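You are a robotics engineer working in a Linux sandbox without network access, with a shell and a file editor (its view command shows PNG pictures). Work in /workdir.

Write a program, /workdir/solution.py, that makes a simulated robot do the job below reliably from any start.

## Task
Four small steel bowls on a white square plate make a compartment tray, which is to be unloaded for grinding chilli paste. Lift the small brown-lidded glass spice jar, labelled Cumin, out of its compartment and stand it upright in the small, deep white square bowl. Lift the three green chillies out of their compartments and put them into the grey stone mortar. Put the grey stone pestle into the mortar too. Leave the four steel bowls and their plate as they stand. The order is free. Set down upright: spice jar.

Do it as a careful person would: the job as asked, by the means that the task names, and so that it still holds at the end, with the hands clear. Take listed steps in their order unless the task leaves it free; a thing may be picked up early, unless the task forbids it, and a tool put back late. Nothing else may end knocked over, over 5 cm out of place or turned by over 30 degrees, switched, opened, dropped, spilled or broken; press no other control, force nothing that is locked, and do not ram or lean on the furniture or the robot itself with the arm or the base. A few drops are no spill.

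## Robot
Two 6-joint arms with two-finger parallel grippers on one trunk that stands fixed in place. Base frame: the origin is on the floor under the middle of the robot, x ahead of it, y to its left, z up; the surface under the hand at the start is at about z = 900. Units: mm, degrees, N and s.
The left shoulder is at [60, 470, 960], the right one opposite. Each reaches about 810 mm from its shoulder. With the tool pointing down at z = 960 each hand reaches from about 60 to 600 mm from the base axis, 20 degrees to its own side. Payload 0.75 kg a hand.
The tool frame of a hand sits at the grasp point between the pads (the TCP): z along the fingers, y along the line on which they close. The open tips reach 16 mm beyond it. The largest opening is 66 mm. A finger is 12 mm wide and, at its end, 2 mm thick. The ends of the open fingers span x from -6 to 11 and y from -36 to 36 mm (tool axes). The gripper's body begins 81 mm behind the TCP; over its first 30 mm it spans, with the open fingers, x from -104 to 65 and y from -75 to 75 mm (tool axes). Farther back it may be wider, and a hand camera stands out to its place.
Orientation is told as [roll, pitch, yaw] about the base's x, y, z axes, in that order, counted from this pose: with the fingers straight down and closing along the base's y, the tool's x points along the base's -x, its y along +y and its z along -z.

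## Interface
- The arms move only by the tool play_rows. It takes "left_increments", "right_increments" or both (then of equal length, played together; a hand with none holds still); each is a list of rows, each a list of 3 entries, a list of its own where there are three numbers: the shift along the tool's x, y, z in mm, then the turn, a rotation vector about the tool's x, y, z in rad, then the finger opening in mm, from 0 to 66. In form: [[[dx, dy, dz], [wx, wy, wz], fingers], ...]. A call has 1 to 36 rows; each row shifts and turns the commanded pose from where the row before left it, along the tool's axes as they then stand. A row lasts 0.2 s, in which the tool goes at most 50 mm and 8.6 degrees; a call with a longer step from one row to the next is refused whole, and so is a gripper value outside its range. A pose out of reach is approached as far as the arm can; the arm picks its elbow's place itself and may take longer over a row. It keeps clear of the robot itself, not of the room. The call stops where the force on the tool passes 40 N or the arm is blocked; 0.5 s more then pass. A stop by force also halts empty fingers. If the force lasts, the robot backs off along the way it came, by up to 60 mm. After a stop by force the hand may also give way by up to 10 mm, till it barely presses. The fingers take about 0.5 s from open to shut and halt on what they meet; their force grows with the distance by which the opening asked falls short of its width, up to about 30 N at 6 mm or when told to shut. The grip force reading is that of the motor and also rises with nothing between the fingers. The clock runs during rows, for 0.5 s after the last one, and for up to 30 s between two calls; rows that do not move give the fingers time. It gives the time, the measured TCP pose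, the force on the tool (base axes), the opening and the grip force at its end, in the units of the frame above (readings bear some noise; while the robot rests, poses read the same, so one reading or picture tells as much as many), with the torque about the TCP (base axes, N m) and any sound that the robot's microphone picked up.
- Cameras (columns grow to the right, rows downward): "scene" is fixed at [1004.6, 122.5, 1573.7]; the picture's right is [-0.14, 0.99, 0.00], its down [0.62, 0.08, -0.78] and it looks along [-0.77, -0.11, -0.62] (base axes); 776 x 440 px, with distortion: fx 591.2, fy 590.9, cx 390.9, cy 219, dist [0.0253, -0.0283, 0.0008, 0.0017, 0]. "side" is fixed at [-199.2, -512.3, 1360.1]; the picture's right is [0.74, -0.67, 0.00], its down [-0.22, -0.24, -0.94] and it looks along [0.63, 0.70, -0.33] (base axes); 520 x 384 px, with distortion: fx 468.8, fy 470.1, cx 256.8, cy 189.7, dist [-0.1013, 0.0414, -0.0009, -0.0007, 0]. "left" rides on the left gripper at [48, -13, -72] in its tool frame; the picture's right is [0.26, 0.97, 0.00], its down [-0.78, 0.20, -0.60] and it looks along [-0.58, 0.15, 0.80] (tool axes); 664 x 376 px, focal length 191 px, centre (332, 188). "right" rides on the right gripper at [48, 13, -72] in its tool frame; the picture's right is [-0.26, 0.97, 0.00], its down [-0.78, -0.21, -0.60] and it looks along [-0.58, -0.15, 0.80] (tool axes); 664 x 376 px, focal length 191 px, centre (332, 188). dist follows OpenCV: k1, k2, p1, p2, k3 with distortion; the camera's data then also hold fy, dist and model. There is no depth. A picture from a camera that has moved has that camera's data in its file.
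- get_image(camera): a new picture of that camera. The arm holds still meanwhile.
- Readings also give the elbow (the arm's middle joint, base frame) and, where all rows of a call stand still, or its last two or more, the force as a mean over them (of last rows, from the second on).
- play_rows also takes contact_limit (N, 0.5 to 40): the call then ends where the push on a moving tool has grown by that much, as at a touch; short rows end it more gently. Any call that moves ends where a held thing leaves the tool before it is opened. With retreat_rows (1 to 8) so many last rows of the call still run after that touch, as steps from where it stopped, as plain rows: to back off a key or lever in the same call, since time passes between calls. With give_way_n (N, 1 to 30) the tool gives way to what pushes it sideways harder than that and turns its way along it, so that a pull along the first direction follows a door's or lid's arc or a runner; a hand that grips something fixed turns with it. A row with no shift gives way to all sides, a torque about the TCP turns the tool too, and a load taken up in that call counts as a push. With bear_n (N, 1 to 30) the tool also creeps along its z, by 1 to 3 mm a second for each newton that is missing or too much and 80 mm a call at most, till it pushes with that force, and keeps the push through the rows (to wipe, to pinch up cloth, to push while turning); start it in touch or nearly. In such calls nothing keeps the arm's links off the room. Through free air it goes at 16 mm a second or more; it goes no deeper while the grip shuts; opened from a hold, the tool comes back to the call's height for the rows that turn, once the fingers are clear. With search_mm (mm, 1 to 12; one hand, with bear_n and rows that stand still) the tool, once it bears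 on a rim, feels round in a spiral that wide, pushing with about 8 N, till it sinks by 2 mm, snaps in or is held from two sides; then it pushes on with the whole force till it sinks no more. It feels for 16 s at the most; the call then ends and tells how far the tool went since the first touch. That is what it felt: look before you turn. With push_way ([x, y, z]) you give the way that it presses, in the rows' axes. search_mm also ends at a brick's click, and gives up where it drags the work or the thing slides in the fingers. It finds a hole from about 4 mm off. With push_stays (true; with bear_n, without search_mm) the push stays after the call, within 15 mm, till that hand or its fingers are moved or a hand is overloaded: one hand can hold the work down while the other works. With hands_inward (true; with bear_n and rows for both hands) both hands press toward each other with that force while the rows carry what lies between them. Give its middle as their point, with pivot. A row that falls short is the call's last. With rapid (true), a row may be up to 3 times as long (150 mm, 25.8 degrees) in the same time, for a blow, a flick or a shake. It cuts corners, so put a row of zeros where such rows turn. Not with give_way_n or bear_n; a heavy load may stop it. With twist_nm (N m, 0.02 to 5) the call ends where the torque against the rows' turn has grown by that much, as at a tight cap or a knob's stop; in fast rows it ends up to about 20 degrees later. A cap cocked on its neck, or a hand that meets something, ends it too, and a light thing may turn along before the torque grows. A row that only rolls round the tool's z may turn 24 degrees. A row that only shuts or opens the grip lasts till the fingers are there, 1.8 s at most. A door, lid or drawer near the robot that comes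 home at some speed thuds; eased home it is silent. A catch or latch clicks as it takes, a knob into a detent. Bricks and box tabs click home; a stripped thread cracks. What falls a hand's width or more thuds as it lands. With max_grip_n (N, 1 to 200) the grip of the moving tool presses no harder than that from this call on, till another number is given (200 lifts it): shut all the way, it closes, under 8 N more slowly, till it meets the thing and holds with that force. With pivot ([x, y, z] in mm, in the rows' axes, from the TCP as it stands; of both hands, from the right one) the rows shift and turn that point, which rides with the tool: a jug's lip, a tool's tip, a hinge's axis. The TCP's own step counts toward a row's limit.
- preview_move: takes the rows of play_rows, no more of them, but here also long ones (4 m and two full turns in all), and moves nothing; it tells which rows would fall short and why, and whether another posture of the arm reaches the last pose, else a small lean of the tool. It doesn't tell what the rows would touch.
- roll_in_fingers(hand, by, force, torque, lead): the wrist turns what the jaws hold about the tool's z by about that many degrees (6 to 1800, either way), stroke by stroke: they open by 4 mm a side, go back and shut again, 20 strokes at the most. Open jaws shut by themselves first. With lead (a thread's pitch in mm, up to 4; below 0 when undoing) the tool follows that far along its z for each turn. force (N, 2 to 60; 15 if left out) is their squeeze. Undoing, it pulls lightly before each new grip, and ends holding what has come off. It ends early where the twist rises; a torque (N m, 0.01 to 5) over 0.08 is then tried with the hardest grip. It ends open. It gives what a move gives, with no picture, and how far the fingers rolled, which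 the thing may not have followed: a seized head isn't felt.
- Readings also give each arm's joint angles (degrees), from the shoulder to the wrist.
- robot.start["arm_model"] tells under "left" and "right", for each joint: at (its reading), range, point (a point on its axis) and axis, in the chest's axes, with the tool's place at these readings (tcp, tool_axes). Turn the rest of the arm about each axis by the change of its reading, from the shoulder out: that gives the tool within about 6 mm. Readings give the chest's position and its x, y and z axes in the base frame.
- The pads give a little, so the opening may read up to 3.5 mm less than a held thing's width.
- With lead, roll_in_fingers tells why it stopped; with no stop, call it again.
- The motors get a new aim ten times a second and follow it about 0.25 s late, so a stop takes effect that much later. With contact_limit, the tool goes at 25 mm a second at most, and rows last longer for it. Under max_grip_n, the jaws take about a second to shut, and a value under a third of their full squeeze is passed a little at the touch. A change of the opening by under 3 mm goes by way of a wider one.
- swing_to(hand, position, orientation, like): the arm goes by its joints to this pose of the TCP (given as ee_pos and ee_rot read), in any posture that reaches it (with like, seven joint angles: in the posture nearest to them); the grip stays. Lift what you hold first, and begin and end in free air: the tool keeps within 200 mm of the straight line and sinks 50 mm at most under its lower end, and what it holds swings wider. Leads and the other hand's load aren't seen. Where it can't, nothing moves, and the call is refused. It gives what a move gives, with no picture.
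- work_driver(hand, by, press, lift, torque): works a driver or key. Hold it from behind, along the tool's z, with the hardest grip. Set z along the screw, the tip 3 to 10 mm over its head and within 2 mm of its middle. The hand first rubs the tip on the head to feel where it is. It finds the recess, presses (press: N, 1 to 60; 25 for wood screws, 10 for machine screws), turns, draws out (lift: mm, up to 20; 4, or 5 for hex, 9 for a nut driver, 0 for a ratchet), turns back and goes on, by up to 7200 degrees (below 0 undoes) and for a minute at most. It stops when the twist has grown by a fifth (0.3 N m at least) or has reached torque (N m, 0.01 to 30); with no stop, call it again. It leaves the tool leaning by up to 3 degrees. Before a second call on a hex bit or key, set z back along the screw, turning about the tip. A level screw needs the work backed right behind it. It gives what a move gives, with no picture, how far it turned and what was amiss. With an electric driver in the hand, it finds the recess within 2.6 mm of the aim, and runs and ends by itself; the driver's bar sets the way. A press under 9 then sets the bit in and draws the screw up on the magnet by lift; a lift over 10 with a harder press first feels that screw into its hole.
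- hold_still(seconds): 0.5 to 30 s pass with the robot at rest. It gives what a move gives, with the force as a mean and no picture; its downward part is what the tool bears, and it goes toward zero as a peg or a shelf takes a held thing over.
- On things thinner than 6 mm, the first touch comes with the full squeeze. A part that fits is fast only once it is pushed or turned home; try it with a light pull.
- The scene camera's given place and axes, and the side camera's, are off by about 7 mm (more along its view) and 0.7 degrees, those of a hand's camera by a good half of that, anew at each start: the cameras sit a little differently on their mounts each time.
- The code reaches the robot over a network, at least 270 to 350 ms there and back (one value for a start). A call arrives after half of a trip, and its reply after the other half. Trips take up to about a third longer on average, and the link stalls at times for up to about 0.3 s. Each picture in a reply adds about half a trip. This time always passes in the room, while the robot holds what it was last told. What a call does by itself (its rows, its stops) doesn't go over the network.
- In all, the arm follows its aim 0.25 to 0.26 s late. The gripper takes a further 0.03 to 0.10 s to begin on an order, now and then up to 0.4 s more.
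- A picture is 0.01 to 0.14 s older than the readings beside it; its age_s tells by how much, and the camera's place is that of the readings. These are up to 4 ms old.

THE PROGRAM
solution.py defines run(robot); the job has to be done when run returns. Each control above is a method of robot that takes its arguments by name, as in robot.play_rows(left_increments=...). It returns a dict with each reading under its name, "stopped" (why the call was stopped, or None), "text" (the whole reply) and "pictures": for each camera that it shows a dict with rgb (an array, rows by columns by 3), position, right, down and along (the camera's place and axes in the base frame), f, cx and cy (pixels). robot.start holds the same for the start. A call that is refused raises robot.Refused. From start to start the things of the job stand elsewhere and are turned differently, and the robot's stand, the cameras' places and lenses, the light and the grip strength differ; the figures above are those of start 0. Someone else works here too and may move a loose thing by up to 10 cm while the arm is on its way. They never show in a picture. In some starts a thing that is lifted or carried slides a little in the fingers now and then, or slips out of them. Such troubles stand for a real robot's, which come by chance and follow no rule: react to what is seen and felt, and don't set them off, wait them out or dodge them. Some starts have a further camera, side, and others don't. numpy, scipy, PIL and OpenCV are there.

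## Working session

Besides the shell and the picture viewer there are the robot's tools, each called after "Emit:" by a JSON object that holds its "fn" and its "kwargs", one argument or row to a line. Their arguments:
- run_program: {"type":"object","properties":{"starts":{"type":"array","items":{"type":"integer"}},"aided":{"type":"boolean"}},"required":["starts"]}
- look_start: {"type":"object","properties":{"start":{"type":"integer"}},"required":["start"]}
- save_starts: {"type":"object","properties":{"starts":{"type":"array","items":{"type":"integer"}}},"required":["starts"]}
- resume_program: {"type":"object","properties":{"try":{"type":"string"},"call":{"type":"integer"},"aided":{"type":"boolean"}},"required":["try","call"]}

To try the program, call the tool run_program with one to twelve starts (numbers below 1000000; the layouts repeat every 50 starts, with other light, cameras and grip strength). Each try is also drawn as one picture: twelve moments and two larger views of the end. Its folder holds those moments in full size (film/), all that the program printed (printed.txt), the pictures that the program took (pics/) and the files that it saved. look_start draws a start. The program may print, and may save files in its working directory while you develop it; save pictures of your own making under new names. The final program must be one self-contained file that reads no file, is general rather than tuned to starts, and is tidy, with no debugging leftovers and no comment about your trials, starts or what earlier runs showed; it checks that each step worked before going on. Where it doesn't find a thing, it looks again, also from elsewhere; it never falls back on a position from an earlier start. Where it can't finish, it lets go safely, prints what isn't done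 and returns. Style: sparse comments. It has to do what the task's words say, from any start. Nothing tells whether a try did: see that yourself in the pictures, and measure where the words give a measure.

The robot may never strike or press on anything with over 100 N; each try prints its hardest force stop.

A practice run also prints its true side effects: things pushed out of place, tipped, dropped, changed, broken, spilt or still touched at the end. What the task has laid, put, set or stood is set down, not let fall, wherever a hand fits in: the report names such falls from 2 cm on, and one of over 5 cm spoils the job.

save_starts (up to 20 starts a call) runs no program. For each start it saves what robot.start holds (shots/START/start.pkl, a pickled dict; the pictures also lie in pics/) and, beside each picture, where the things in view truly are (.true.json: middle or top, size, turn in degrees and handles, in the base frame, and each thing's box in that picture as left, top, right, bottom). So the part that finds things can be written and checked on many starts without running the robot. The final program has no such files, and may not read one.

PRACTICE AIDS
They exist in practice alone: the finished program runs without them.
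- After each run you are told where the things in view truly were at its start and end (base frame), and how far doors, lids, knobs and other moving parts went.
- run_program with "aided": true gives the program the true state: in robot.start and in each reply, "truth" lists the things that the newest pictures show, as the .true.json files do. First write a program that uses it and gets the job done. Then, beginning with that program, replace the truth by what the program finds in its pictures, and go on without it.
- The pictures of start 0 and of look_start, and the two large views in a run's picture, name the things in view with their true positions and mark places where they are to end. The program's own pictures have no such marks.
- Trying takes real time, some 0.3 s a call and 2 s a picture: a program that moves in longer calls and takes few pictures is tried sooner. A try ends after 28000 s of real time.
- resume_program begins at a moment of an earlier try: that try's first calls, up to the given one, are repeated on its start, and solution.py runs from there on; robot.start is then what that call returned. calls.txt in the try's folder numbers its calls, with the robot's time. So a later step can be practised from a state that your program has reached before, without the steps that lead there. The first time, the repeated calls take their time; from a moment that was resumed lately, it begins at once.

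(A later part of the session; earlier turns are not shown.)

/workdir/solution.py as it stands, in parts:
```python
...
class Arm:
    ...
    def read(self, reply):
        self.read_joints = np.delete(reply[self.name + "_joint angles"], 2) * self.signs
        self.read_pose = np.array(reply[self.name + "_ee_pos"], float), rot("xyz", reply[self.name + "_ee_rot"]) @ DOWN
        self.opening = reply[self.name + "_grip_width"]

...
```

Emit:
{"fn": "run_program", "kwargs": {
  "starts": [44,45,46,47,48,49]
}}

```text
start 44: the program ran to its end; ended at 530 s after 223 calls; force stops 0; side effects: none; picture: runs/052_start44/film.png
truly, at the start (base frame, mm): spice jar middle [403.0, -123.0, 957.0], turned -90.0 degrees; square bowl middle [345.0, 50.0, 929.0], turned -90.0 degrees; chilli middle [403.0, -217.0, 949.0], turned -90.0 degrees; mortar middle [510.0, 53.0, 945.0], turned 174.0 degrees; chilli middle [497.0, -123.0, 949.0], turned -90.0 degrees; chilli middle [497.0, -217.0, 949.0], turned -90.0 degrees; pestle middle [483.0, 229.0, 919.0], turned -92.0 degrees; lid middle [403.0, -123.0, 1001.0], turned -90.0 degrees; small steel bowl middle [403.0, -217.0, 921.0], turned -90.0 degrees; small steel bowl middle [403.0, -123.0, 921.0], turned -90.0 degrees; square plate middle [450.0, -170.0, 908.0], turned -90.0 degrees; small steel bowl middle [497.0, -217.0, 921.0], turned -90.0 degrees; small steel bowl middle [497.0, -123.0, 921.0], turned -90.0 degrees; measuring jug middle [650.0, 585.0, 972.0], turned -110.0 degrees; chilli paste bowl middle [585.0, 247.0, 918.0], turned -90.0 degrees
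truly, at the end (base frame, mm): spice jar middle [344.0, 42.0, 953.0], turned -74.0 degrees; square bowl middle [345.0, 50.0, 929.0], turned -90.0 degrees; chilli middle [534.0, 67.0, 974.0], turned -129.0 degrees; mortar middle [510.0, 53.0, 945.0], turned 174.0 degrees; chilli middle [537.0, 46.0, 966.0], turned -137.0 degrees; chilli middle [534.0, 79.0, 975.0], turned -135.0 degrees; pestle middle [492.0, 46.0, 999.0], turned -51.0 degrees; socket switch middle [532.0, -730.0, 1109.0], turned to 8.0 degrees (shut -8.0, open 8.0); peeled garlic clove middle [560.0, -478.0, 908.0]; garlic bowl middle [570.0, -480.0, 912.0], turned -90.0 degrees; peeled garlic clove middle [580.0, -481.0, 908.0]; mixer plug middle [610.0, -723.0, 1110.0], turned -180.0 degrees; small steel bowl middle [403.0, -217.0, 921.0], turned -90.0 degrees; measuring jug middle [650.0, 585.0, 972.0], turned -110.0 degrees; small steel bowl middle [497.0, -217.0, 921.0], turned -90.0 degrees; chilli paste bowl middle [585.0, 247.0, 918.0], turned -90.0 degrees
truly, parts that move: socket switch turns from -8 (shut) to 8 (open) degrees: 8 at the start, 8 to 8 on the way, 8 at the end; top left counter unit drawer slides from 0 (shut) to 475 (open) mm: 0 at the start, 0 to 0 on the way, 0 at the end

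start 45: the program ran to its end; ended at 538 s after 235 calls; force stops 0; side effects: none; picture: runs/052_start45/film.png
truly, at the start (base frame, mm): spice jar middle [403.0, -173.0, 957.0], turned -90.0 degrees; square bowl middle [344.0, 24.0, 929.0], turned -87.0 degrees; chilli middle [403.0, -267.0, 949.0], turned -90.0 degrees; mortar middle [490.0, 0.0, 945.0], turned -90.0 degrees; chilli middle [497.0, -173.0, 949.0], turned -90.0 degrees; chilli middle [497.0, -267.0, 949.0], turned -90.0 degrees; pestle middle [419.0, 225.0, 919.0], turned 88.0 degrees; lid middle [403.0, -173.0, 1001.0], turned -90.0 degrees; small steel bowl middle [403.0, -173.0, 921.0], turned -90.0 degrees; small steel bowl middle [403.0, -267.0, 921.0], turned -90.0 degrees; square plate middle [450.0, -220.0, 908.0], turned -90.0 degrees; small steel bowl middle [497.0, -173.0, 921.0], turned -90.0 degrees; small steel bowl middle [497.0, -267.0, 921.0], turned -90.0 degrees; measuring jug middle [650.0, 535.0, 972.0], turned -110.0 degrees
truly, at the end (base frame, mm): spice jar middle [341.0, 26.0, 953.0], turned -72.0 degrees; square bowl middle [344.0, 24.0, 929.0], turned -87.0 degrees; chilli middle [516.0, -12.0, 965.0], turned -143.0 degrees; mortar middle [490.0, 0.0, 945.0], turned -90.0 degrees; chilli middle [504.0, 12.0, 963.0], turned 69.0 degrees; chilli middle [524.0, 13.0, 975.0], turned -115.0 degrees; pestle middle [497.0, -21.0, 985.0], turned 134.0 degrees; small steel bowl middle [403.0, -267.0, 921.0], turned -90.0 degrees; peeled garlic clove middle [560.0, -528.0, 908.0]; garlic bowl middle [570.0, -530.0, 912.0], turned -90.0 degrees; peeled garlic clove middle [580.0, -531.0, 908.0]; small steel bowl middle [497.0, -267.0, 921.0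], turned -90.0 degrees; measuring jug middle [650.0, 535.0, 972.0], turned -110.0 degrees; square plate middle [450.0, -220.0, 908.0], turned -90.0 degrees; mixer plug middle [610.0, -773.0, 1110.0], turned -180.0 degrees; small steel bowl middle [403.0, -173.0, 921.0], turned -90.0 degrees
truly, parts that move: top left counter unit drawer slides from 0 (shut) to 475 (open) mm: 0 at the start, 0 to 0 on the way, 0 at the end; socket switch turns from -8 (shut) to 8 (open) degrees: 8 at the start, 8 to 8 on the way, 8 at the end

start 46: the program ran to its end; ended at 545 s after 235 calls; force stops 0; side effects: none; picture: runs/052_start46/film.png
truly, at the start (base frame, mm): spice jar middle [403.0, -173.0, 957.0], turned -90.0 degrees; square bowl middle [350.0, -17.0, 929.0], turned -89.0 degrees; chilli middle [403.0, -267.0, 949.0], turned -90.0 degrees; mortar middle [490.0, 0.0, 945.0], turned -90.0 degrees; chilli middle [497.0, -173.0, 949.0], turned -90.0 degrees; chilli middle [497.0, -267.0, 949.0], turned -90.0 degrees; pestle middle [417.0, 268.0, 919.0], turned -68.0 degrees; lid middle [403.0, -173.0, 1001.0], turned -90.0 degrees; small steel bowl middle [403.0, -173.0, 921.0], turned -90.0 degrees; small steel bowl middle [403.0, -267.0, 921.0], turned -90.0 degrees; square plate middle [450.0, -220.0, 908.0], turned -90.0 degrees; small steel bowl middle [497.0, -173.0, 921.0], turned -90.0 degrees; small steel bowl middle [497.0, -267.0, 921.0], turned -90.0 degrees; measuring jug middle [650.0, 535.0, 972.0], turned -110.0 degrees
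truly, at the end (base frame, mm): spice jar middle [351.0, -12.0, 953.0], turned -74.0 degrees; square bowl middle [350.0, -17.0, 929.0], turned -89.0 degrees; chilli middle [505.0, 24.0, 971.0], turned 179.0 degrees; mortar middle [490.0, 0.0, 945.0], turned -90.0 degrees; chilli middle [517.0, -22.0, 970.0], turned -165.0 degrees; chilli middle [504.0, 0.0, 959.0], turned -136.0 degrees; pestle middle [493.0, -25.0, 988.0], turned 129.0 degrees; small steel bowl middle [403.0, -267.0, 921.0], turned -90.0 degrees; peeled garlic clove middle [560.0, -528.0, 908.0]; garlic bowl middle [570.0, -530.0, 912.0], turned -90.0 degrees; peeled garlic clove middle [580.0, -531.0, 908.0]; small steel bowl middle [497.0, -267.0, 921.0], turned -90.0 degrees; measuring jug middle [650.0, 535.0, 972.0], turned -110.0 degrees; square plate middle [450.0, -220.0, 908.0], turned -90.0 degrees; mixer plug middle [610.0, -773.0, 1110.0], turned -180.0 degrees; small steel bowl middle [403.0, -173.0, 921.0], turned -91.0 degrees
truly, parts that move: top left counter unit drawer slides from 0 (shut) to 475 (open) mm: 0 at the start, 0 to 0 on the way, 0 at the end; socket switch turns from -8 (shut) to 8 (open) degrees: 8 at the start, 8 to 8 on the way, 8 at the end

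start 47: the program ran to its end; ended at 722 s after 308 calls; force stops 0; side effects: none; picture: runs/052_start47/film.png
truly, at the start (base frame, mm): spice jar middle [403.0, -173.0, 957.0], turned -90.0 degrees; square bowl middle [345.0, 0.0, 929.0], turned -90.0 degrees; chilli middle [403.0, -267.0, 949.0], turned -90.0 degrees; mortar middle [490.0, 0.0, 945.0], turned -90.0 degrees; chilli middle [497.0, -173.0, 949.0], turned -90.0 degrees; chilli middle [497.0, -267.0, 949.0], turned -90.0 degrees; pestle middle [426.0, 114.0, 919.0], turned 172.0 degrees; lid middle [403.0, -173.0, 1001.0], turned -90.0 degrees; small steel bowl middle [403.0, -173.0, 921.0], turned -90.0 degrees; small steel bowl middle [403.0, -267.0, 921.0], turned -90.0 degrees; square plate middle [450.0, -220.0, 908.0], turned -90.0 degrees; small steel bowl middle [497.0, -173.0, 921.0], turned -90.0 degrees; small steel bowl middle [497.0, -267.0, 921.0], turned -90.0 degrees; measuring jug middle [650.0, 535.0, 972.0], turned -110.0 degrees
truly, at the end (base frame, mm): spice jar middle [345.0, 0.0, 953.0], turned -73.0 degrees; square bowl middle [346.0, -1.0, 929.0], turned -91.0 degrees; chilli middle [513.0, -29.0, 981.0], turned -173.0 degrees; mortar middle [490.0, 0.0, 945.0], turned -90.0 degrees; chilli middle [512.0, -15.0, 967.0], turned 24.0 degrees; chilli middle [511.0, 6.0, 964.0], turned -130.0 degrees; pestle middle [491.0, -28.0, 983.0], turned 119.0 degrees; small steel bowl middle [403.0, -267.0, 921.0], turned -90.0 degrees; peeled garlic clove middle [560.0, -528.0, 908.0]; garlic bowl middle [570.0, -530.0, 912.0], turned -90.0 degrees; peeled garlic clove middle [580.0, -531.0, 908.0]; small steel bowl middle [497.0, -267.0, 921.0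], turned -90.0 degrees; socket switch middle [532.0, -780.0, 1109.0], turned to 8.0 degrees (shut -8.0, open 8.0); measuring jug middle [650.0, 535.0, 972.0], turned -110.0 degrees; square plate middle [450.0, -220.0, 908.0], turned -90.0 degrees; mixer plug middle [610.0, -773.0, 1110.0], turned -180.0 degrees
truly, parts that move: top left counter unit drawer slides from 0 (shut) to 475 (open) mm: 0 at the start, 0 to 0 on the way, 0 at the end; socket switch turns from -8 (shut) to 8 (open) degrees: 8 at the start, 8 to 8 on the way, 8 at the end
the left arm stopped in row 9 (left hand): the held thing left the tool; the commanded pose is now the measured one

start 48: the program ran to its end; ended at 551 s after 227 calls; force stops 0; side effects: none; picture: runs/052_start48/film.png
truly, at the start (base frame, mm): spice jar middle [403.0, -123.0, 957.0], turned -90.0 degrees; square bowl middle [334.0, 50.0, 929.0], turned -157.0 degrees; chilli middle [403.0, -217.0, 949.0], turned -90.0 degrees; mortar middle [506.0, 67.0, 945.0], turned 5.0 degrees; chilli middle [497.0, -123.0, 949.0], turned -90.0 degrees; chilli middle [497.0, -217.0, 949.0], turned -90.0 degrees; pestle middle [392.0, 301.0, 919.0], turned 44.0 degrees; lid middle [403.0, -123.0, 1001.0], turned -90.0 degrees; small steel bowl middle [403.0, -217.0, 921.0], turned -90.0 degrees; small steel bowl middle [403.0, -123.0, 921.0], turned -90.0 degrees; square plate middle [450.0, -170.0, 908.0], turned -90.0 degrees; small steel bowl middle [497.0, -217.0, 921.0], turned -90.0 degrees; small steel bowl middle [497.0, -123.0, 921.0], turned -90.0 degrees; chilli paste bowl middle [585.0, 247.0, 918.0], turned -90.0 degrees
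truly, at the end (base frame, mm): spice jar middle [328.0, 55.0, 953.0], turned -87.0 degrees; square bowl middle [334.0, 50.0, 929.0], turned -157.0 degrees; chilli middle [538.0, 71.0, 972.0], turned -145.0 degrees; mortar middle [506.0, 67.0, 945.0], turned 5.0 degrees; chilli middle [522.0, 102.0, 980.0], turned 173.0 degrees; chilli middle [535.0, 87.0, 977.0], turned -140.0 degrees; pestle middle [514.0, 48.0, 984.0], turned 126.0 degrees; socket switch middle [532.0, -730.0, 1109.0], turned to 8.0 degrees (shut -8.0, open 8.0); peeled garlic clove middle [560.0, -478.0, 908.0]; garlic bowl middle [570.0, -480.0, 912.0], turned -90.0 degrees; peeled garlic clove middle [580.0, -481.0, 908.0]; mixer plug middle [610.0, -723.0, 1110.0], turned -180.0 degrees; small steel bowl middle [403.0, -217.0, 921.0], turned -90.0 degrees; measuring jug middle [650.0, 585.0, 972.0], turned -110.0 degrees; small steel bowl middle [497.0, -217.0, 921.0], turned -90.0 degrees; chilli paste bowl middle [585.0, 247.0, 918.0], turned -90.0 degrees
truly, parts that move: socket switch turns from -8 (shut) to 8 (open) degrees: 8 at the start, 8 to 8 on the way, 8 at the end; top left counter unit drawer slides from 0 (shut) to 475 (open) mm: 0 at the start, 0 to 0 on the way, 0 at the end

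start 49: the program ran to its end; ended at 530 s after 225 calls; force stops 0; side effects: none; picture: runs/052_start49/film.png
truly, at the start (base frame, mm): spice jar middle [403.0, -123.0, 957.0], turned -90.0 degrees; square bowl middle [345.0, 50.0, 929.0], turned -90.0 degrees; chilli middle [403.0, -217.0, 949.0], turned -90.0 degrees; mortar middle [505.0, 82.0, 945.0], turned -110.0 degrees; chilli middle [497.0, -123.0, 949.0], turned -90.0 degrees; chilli middle [497.0, -217.0, 949.0], turned -90.0 degrees; pestle middle [414.0, 265.0, 919.0], turned 150.0 degrees; lid middle [403.0, -123.0, 1001.0], turned -90.0 degrees; small steel bowl middle [403.0, -123.0, 921.0], turned -90.0 degrees; small steel bowl middle [403.0, -217.0, 921.0], turned -90.0 degrees; square plate middle [450.0, -170.0, 908.0], turned -90.0 degrees; small steel bowl middle [497.0, -123.0, 921.0], turned -90.0 degrees; small steel bowl middle [497.0, -217.0, 921.0], turned -90.0 degrees; chilli paste bowl middle [585.0, 247.0, 918.0], turned -90.0 degrees
truly, at the end (base frame, mm): spice jar middle [344.0, 44.0, 953.0], turned -74.0 degrees; square bowl middle [345.0, 50.0, 929.0], turned -90.0 degrees; chilli middle [537.0, 86.0, 972.0], turned -129.0 degrees; mortar middle [505.0, 82.0, 945.0], turned -110.0 degrees; chilli middle [508.0, 107.0, 970.0], turned -150.0 degrees; chilli middle [528.0, 108.0, 975.0], turned -129.0 degrees; pestle middle [490.0, 67.0, 999.0], turned -49.0 degrees; socket switch middle [532.0, -730.0, 1109.0], turned to 8.0 degrees (shut -8.0, open 8.0); peeled garlic clove middle [560.0, -478.0, 908.0]; garlic bowl middle [570.0, -480.0, 912.0], turned -90.0 degrees; peeled garlic clove middle [580.0, -481.0, 908.0]; small steel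 bowl middle [403.0, -217.0, 921.0], turned -90.0 degrees; measuring jug middle [650.0, 585.0, 972.0], turned -110.0 degrees; small steel bowl middle [497.0, -217.0, 921.0], turned -90.0 degrees; chilli paste bowl middle [585.0, 247.0, 918.0], turned -90.0 degrees; square plate middle [450.0, -170.0, 908.0], turned -90.0 degrees
truly, parts that move: socket switch turns from -8 (shut) to 8 (open) degrees: 8 at the start, 8 to 8 on the way, 8 at the end; top right counter unit drawer slides from 0 (shut) to 475 (open) mm: 0 at the start, 0 to 0 on the way, 0 at the end; top left counter unit drawer slides from 0 (shut) to 475 (open) mm: 0 at the start, 0 to 0 on the way, 0 at the end
```

```bash
cd /workdir && cmp solution.py runs/052_start49/solution.py && echo same && python -c "import ast;ast.parse(open('solution.py').read());print('ok')" && wc -l solution.py && cat runs/052_start47/printed.txt | tail -40; ls runs/052_start47
```

```text
same
ok
1495 solution.py
the left arm stopped in row 9 (left hand): the held thing left the tool; the commanded pose is now the measured one
calls.txt
film
film.png
pics
printed.txt
solution.py
```

View /workdir/runs/052_start47/film.png

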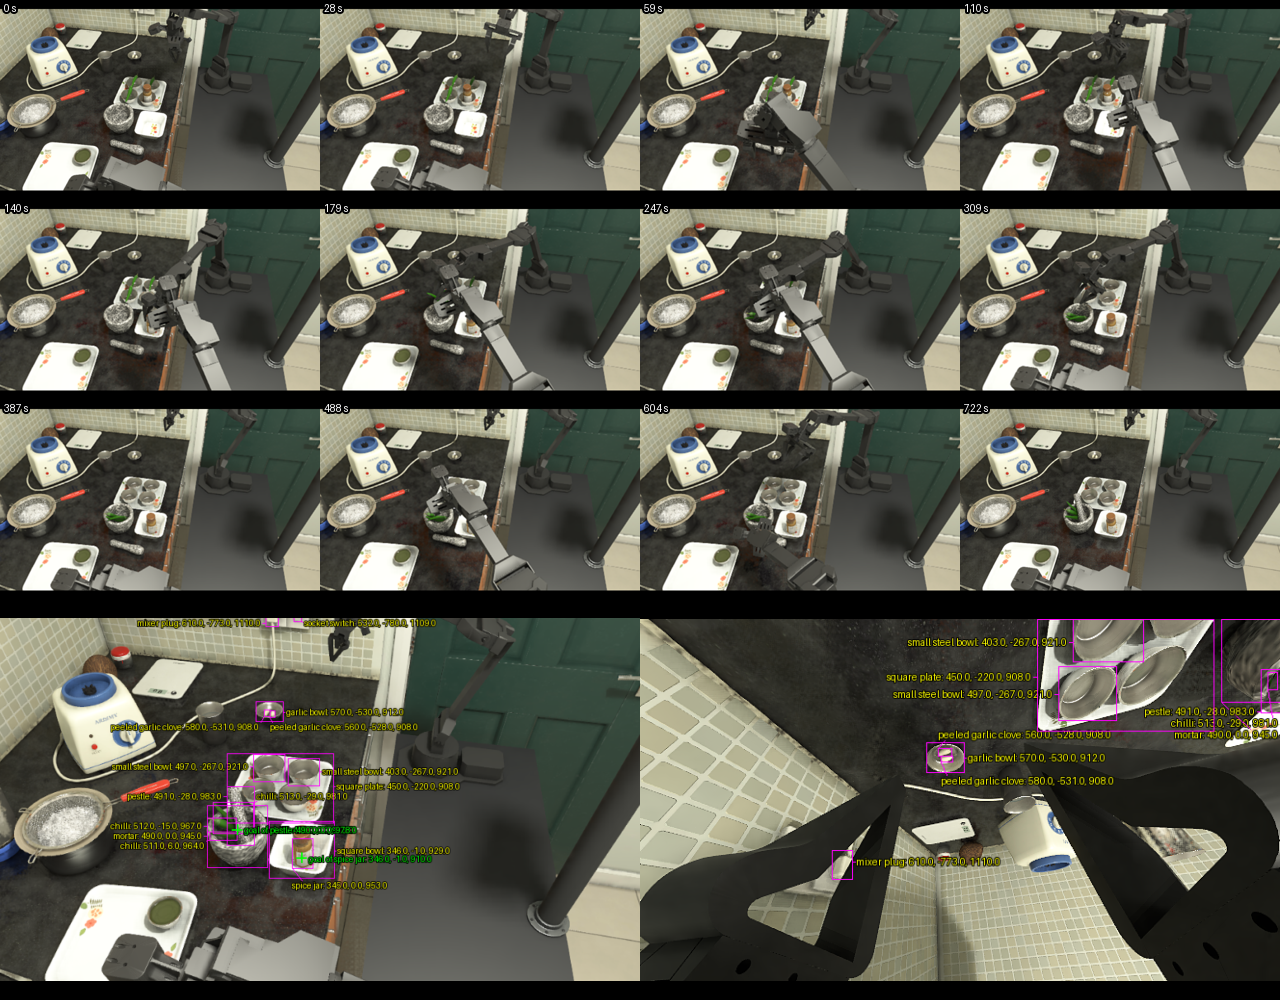

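```bash
cd /workdir && wc -l runs/052_start47/calls.txt && grep -n -i -B6 -A6 "left the tool" runs/052_start47/calls.txt | cut -c1-260; ls runs/052_start47/film runs/052_start47/pics | head -120
```

```text
308 runs/052_start47/calls.txt
runs/052_start47/film:
00_0s.png
01_28s.png
02_59s.png
03_110s.png
04_140s.png
05_179s.png
06_247s.png
07_309s.png
08_387s.png
09_488s.png
10_604s.png
11_722s.png

runs/052_start47/pics:
000_left.json
000_left.png
000_right.json
000_right.png
000_scene.json
000_scene.png
000_side.json
000_side.png
006_right.json
006_right.png
008_right.json
008_right.png
011_right.json
011_right.png
013_right.json
013_right.png
016_right.json
016_right.png
019_right.json
019_right.png
021_right.json
021_right.png
024_right.json
024_right.png
026_right.json
026_right.png
030_left.json
030_left.png
033_left.json
033_left.png
035_left.json
035_left.png
038_left.json
038_left.png
040_left.json
040_left.png
043_left.json
043_left.png
045_left.json
045_left.png
048_left.json
048_left.png
050_left.json
050_left.png
054_right.json
054_right.png
057_right.json
057_right.png
059_right.json
059_right.png
062_right.json
062_right.png
067_right.json
067_right.png
069_left.json
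069_left.png
070_right.json
070_right.png
082_right.json
082_right.png
085_right.json
085_right.png
087_right.json
087_right.png
089_right.json
089_right.png
095_right.json
095_right.png
098_left.json
098_left.png
099_right.json
099_right.png
101_left.json
101_left.png
102_right.json
102_right.png
112_right.json
112_right.png
114_right.json
114_right.png
116_right.json
116_right.png
119_right.json
119_right.png
123_right.json
123_right.png
126_left.json
126_left.png
127_right.json
127_right.png
137_right.json
137_right.png
139_right.json
139_right.png
141_right.json
141_right.png
143_right.json
143_right.png
148_right.json
148_right.png
150_left.json
150_left.png
151_right.json
151_right.png
162_right.json
```

```bash
cd /workdir && sed -n 225,308p runs/052_start47/calls.txt | cut -c1-170; ls runs/052_start47/pics | grep png | tail -45 | tr '\n' ' '
```

```text
225 521.2 s get_image
226 524.5 s play_rows
227 524.8 s get_image
228 528.8 s play_rows
229 529.1 s get_image
230 532.5 s play_rows
231 532.8 s get_image
232 537.6 s play_rows
233 540.2 s play_rows
234 540.6 s get_image
235 543.8 s play_rows
236 544.1 s get_image
237 547.3 s play_rows
238 547.6 s get_image
239 550.8 s play_rows
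240 551.1 s get_image
241 555.1 s play_rows
242 555.5 s get_image
243 558.9 s play_rows
244 559.2 s get_image
245 573.5 s play_rows
246 573.8 s get_image
247 578.0 s play_rows
248 578.3 s get_image
249 585.2 s play_rows
250 589.3 s play_rows
251 589.6 s get_image
252 593.8 s play_rows
253 594.1 s get_image
254 598.4 s play_rows
255 598.8 s get_image
256 601.5 s play_rows
257 601.8 s get_image
258 604.1 s play_rows
259 605.9 s play_rows
260 608.8 s play_rows
261 609.1 s get_image
262 615.1 s play_rows
263 615.4 s get_image
264 615.9 s get_image
265 620.4 s play_rows
266 624.0 s play_rows
267 625.6 s play_rows
268 627.5 s play_rows
269 630.3 s play_rows
270 632.9 s play_rows
271 639.0 s play_rows
272 642.8 s play_rows
273 643.2 s get_image
274 645.4 s play_rows
275 645.7 s get_image
276 648.7 s play_rows
277 649.0 s get_image
278 651.6 s play_rows
279 652.0 s get_image
280 655.6 s play_rows
281 656.0 s get_image
282 659.6 s play_rows
283 659.9 s get_image
284 663.7 s play_rows
285 667.6 s play_rows
286 667.9 s get_image
287 670.1 s play_rows
288 670.4 s get_image
289 673.5 s play_rows
290 673.8 s get_image
291 676.4 s play_rows
292 676.7 s get_image
293 680.3 s play_rows
294 680.7 s get_image
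295 684.3 s play_rows
296 684.6 s get_image
297 695.5 s play_rows
298 695.8 s get_image
299 697.6 s play_rows
300 698.0 s get_image
301 703.0 s play_rows
302 707.8 s play_rows
303 708.1 s get_image
304 710.0 s play_rows
305 710.3 s get_image
306 715.5 s play_rows
307 720.6 s play_rows
308 722.2 s play_rows
239_left.png 241_left.png 243_left.png 245_left.png 248_left.png 250_left.png 253_right.png 255_right.png 258_right.png 261_right.png 263_right.png 265_right.png 267_right.png 269_right.png 272_left.png 275_left.png 277_left.png 279_left.png 281_left.png 283_left.png 286_left.png 288_left.png 291_left.png 293_left.png 295_left.png 297_left.png 302_left.png 304_right.png 305_left.png 315_right.png 317_right.png 319_right.png 321_right.png 323_right.png 325_right.png 328_left.png 330_left.png 333_left.png 335_left.png 337_left.png 339_left.png 341_left.png 343_left.png 346_right.png 349_right.png 
```

```bash
cd /workdir && python - <<'E'
import glob,os
from PIL import Image,ImageDraw
fs=[f for f in sorted(glob.glob('runs/052_start47/pics/*_left.png')) if int(os.path.basename(f)[:3])>=190]
W,H=266,150
n=6
im=Image.new('RGB',(W*n,H*((len(fs)+n-1)//n)))
d=ImageDraw.Draw(im)
for i,f in enumerate(fs):
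    im.paste(Image.open(f).resize((W,H)),(i%n*W,i//n*H)); d.text((i%n*W+3,i//n*H+3),os.path.basename(f),fill='yellow')
im.save('/tmp/m47.png');print(im.size)
E
```

```text
(1596, 900)
```

View /tmp/m47.png

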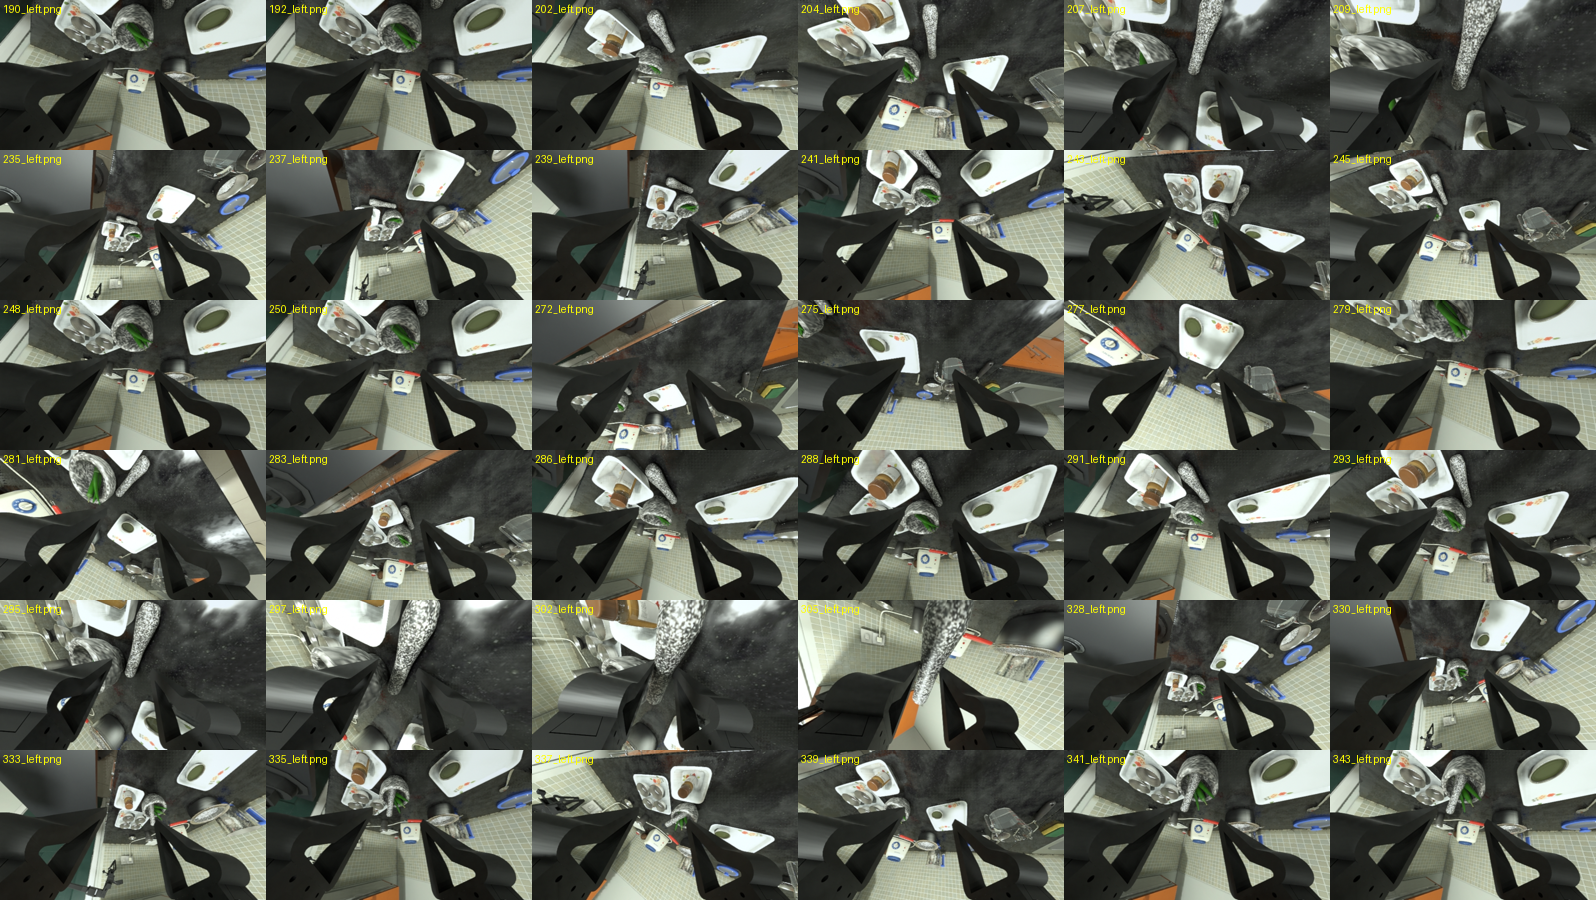

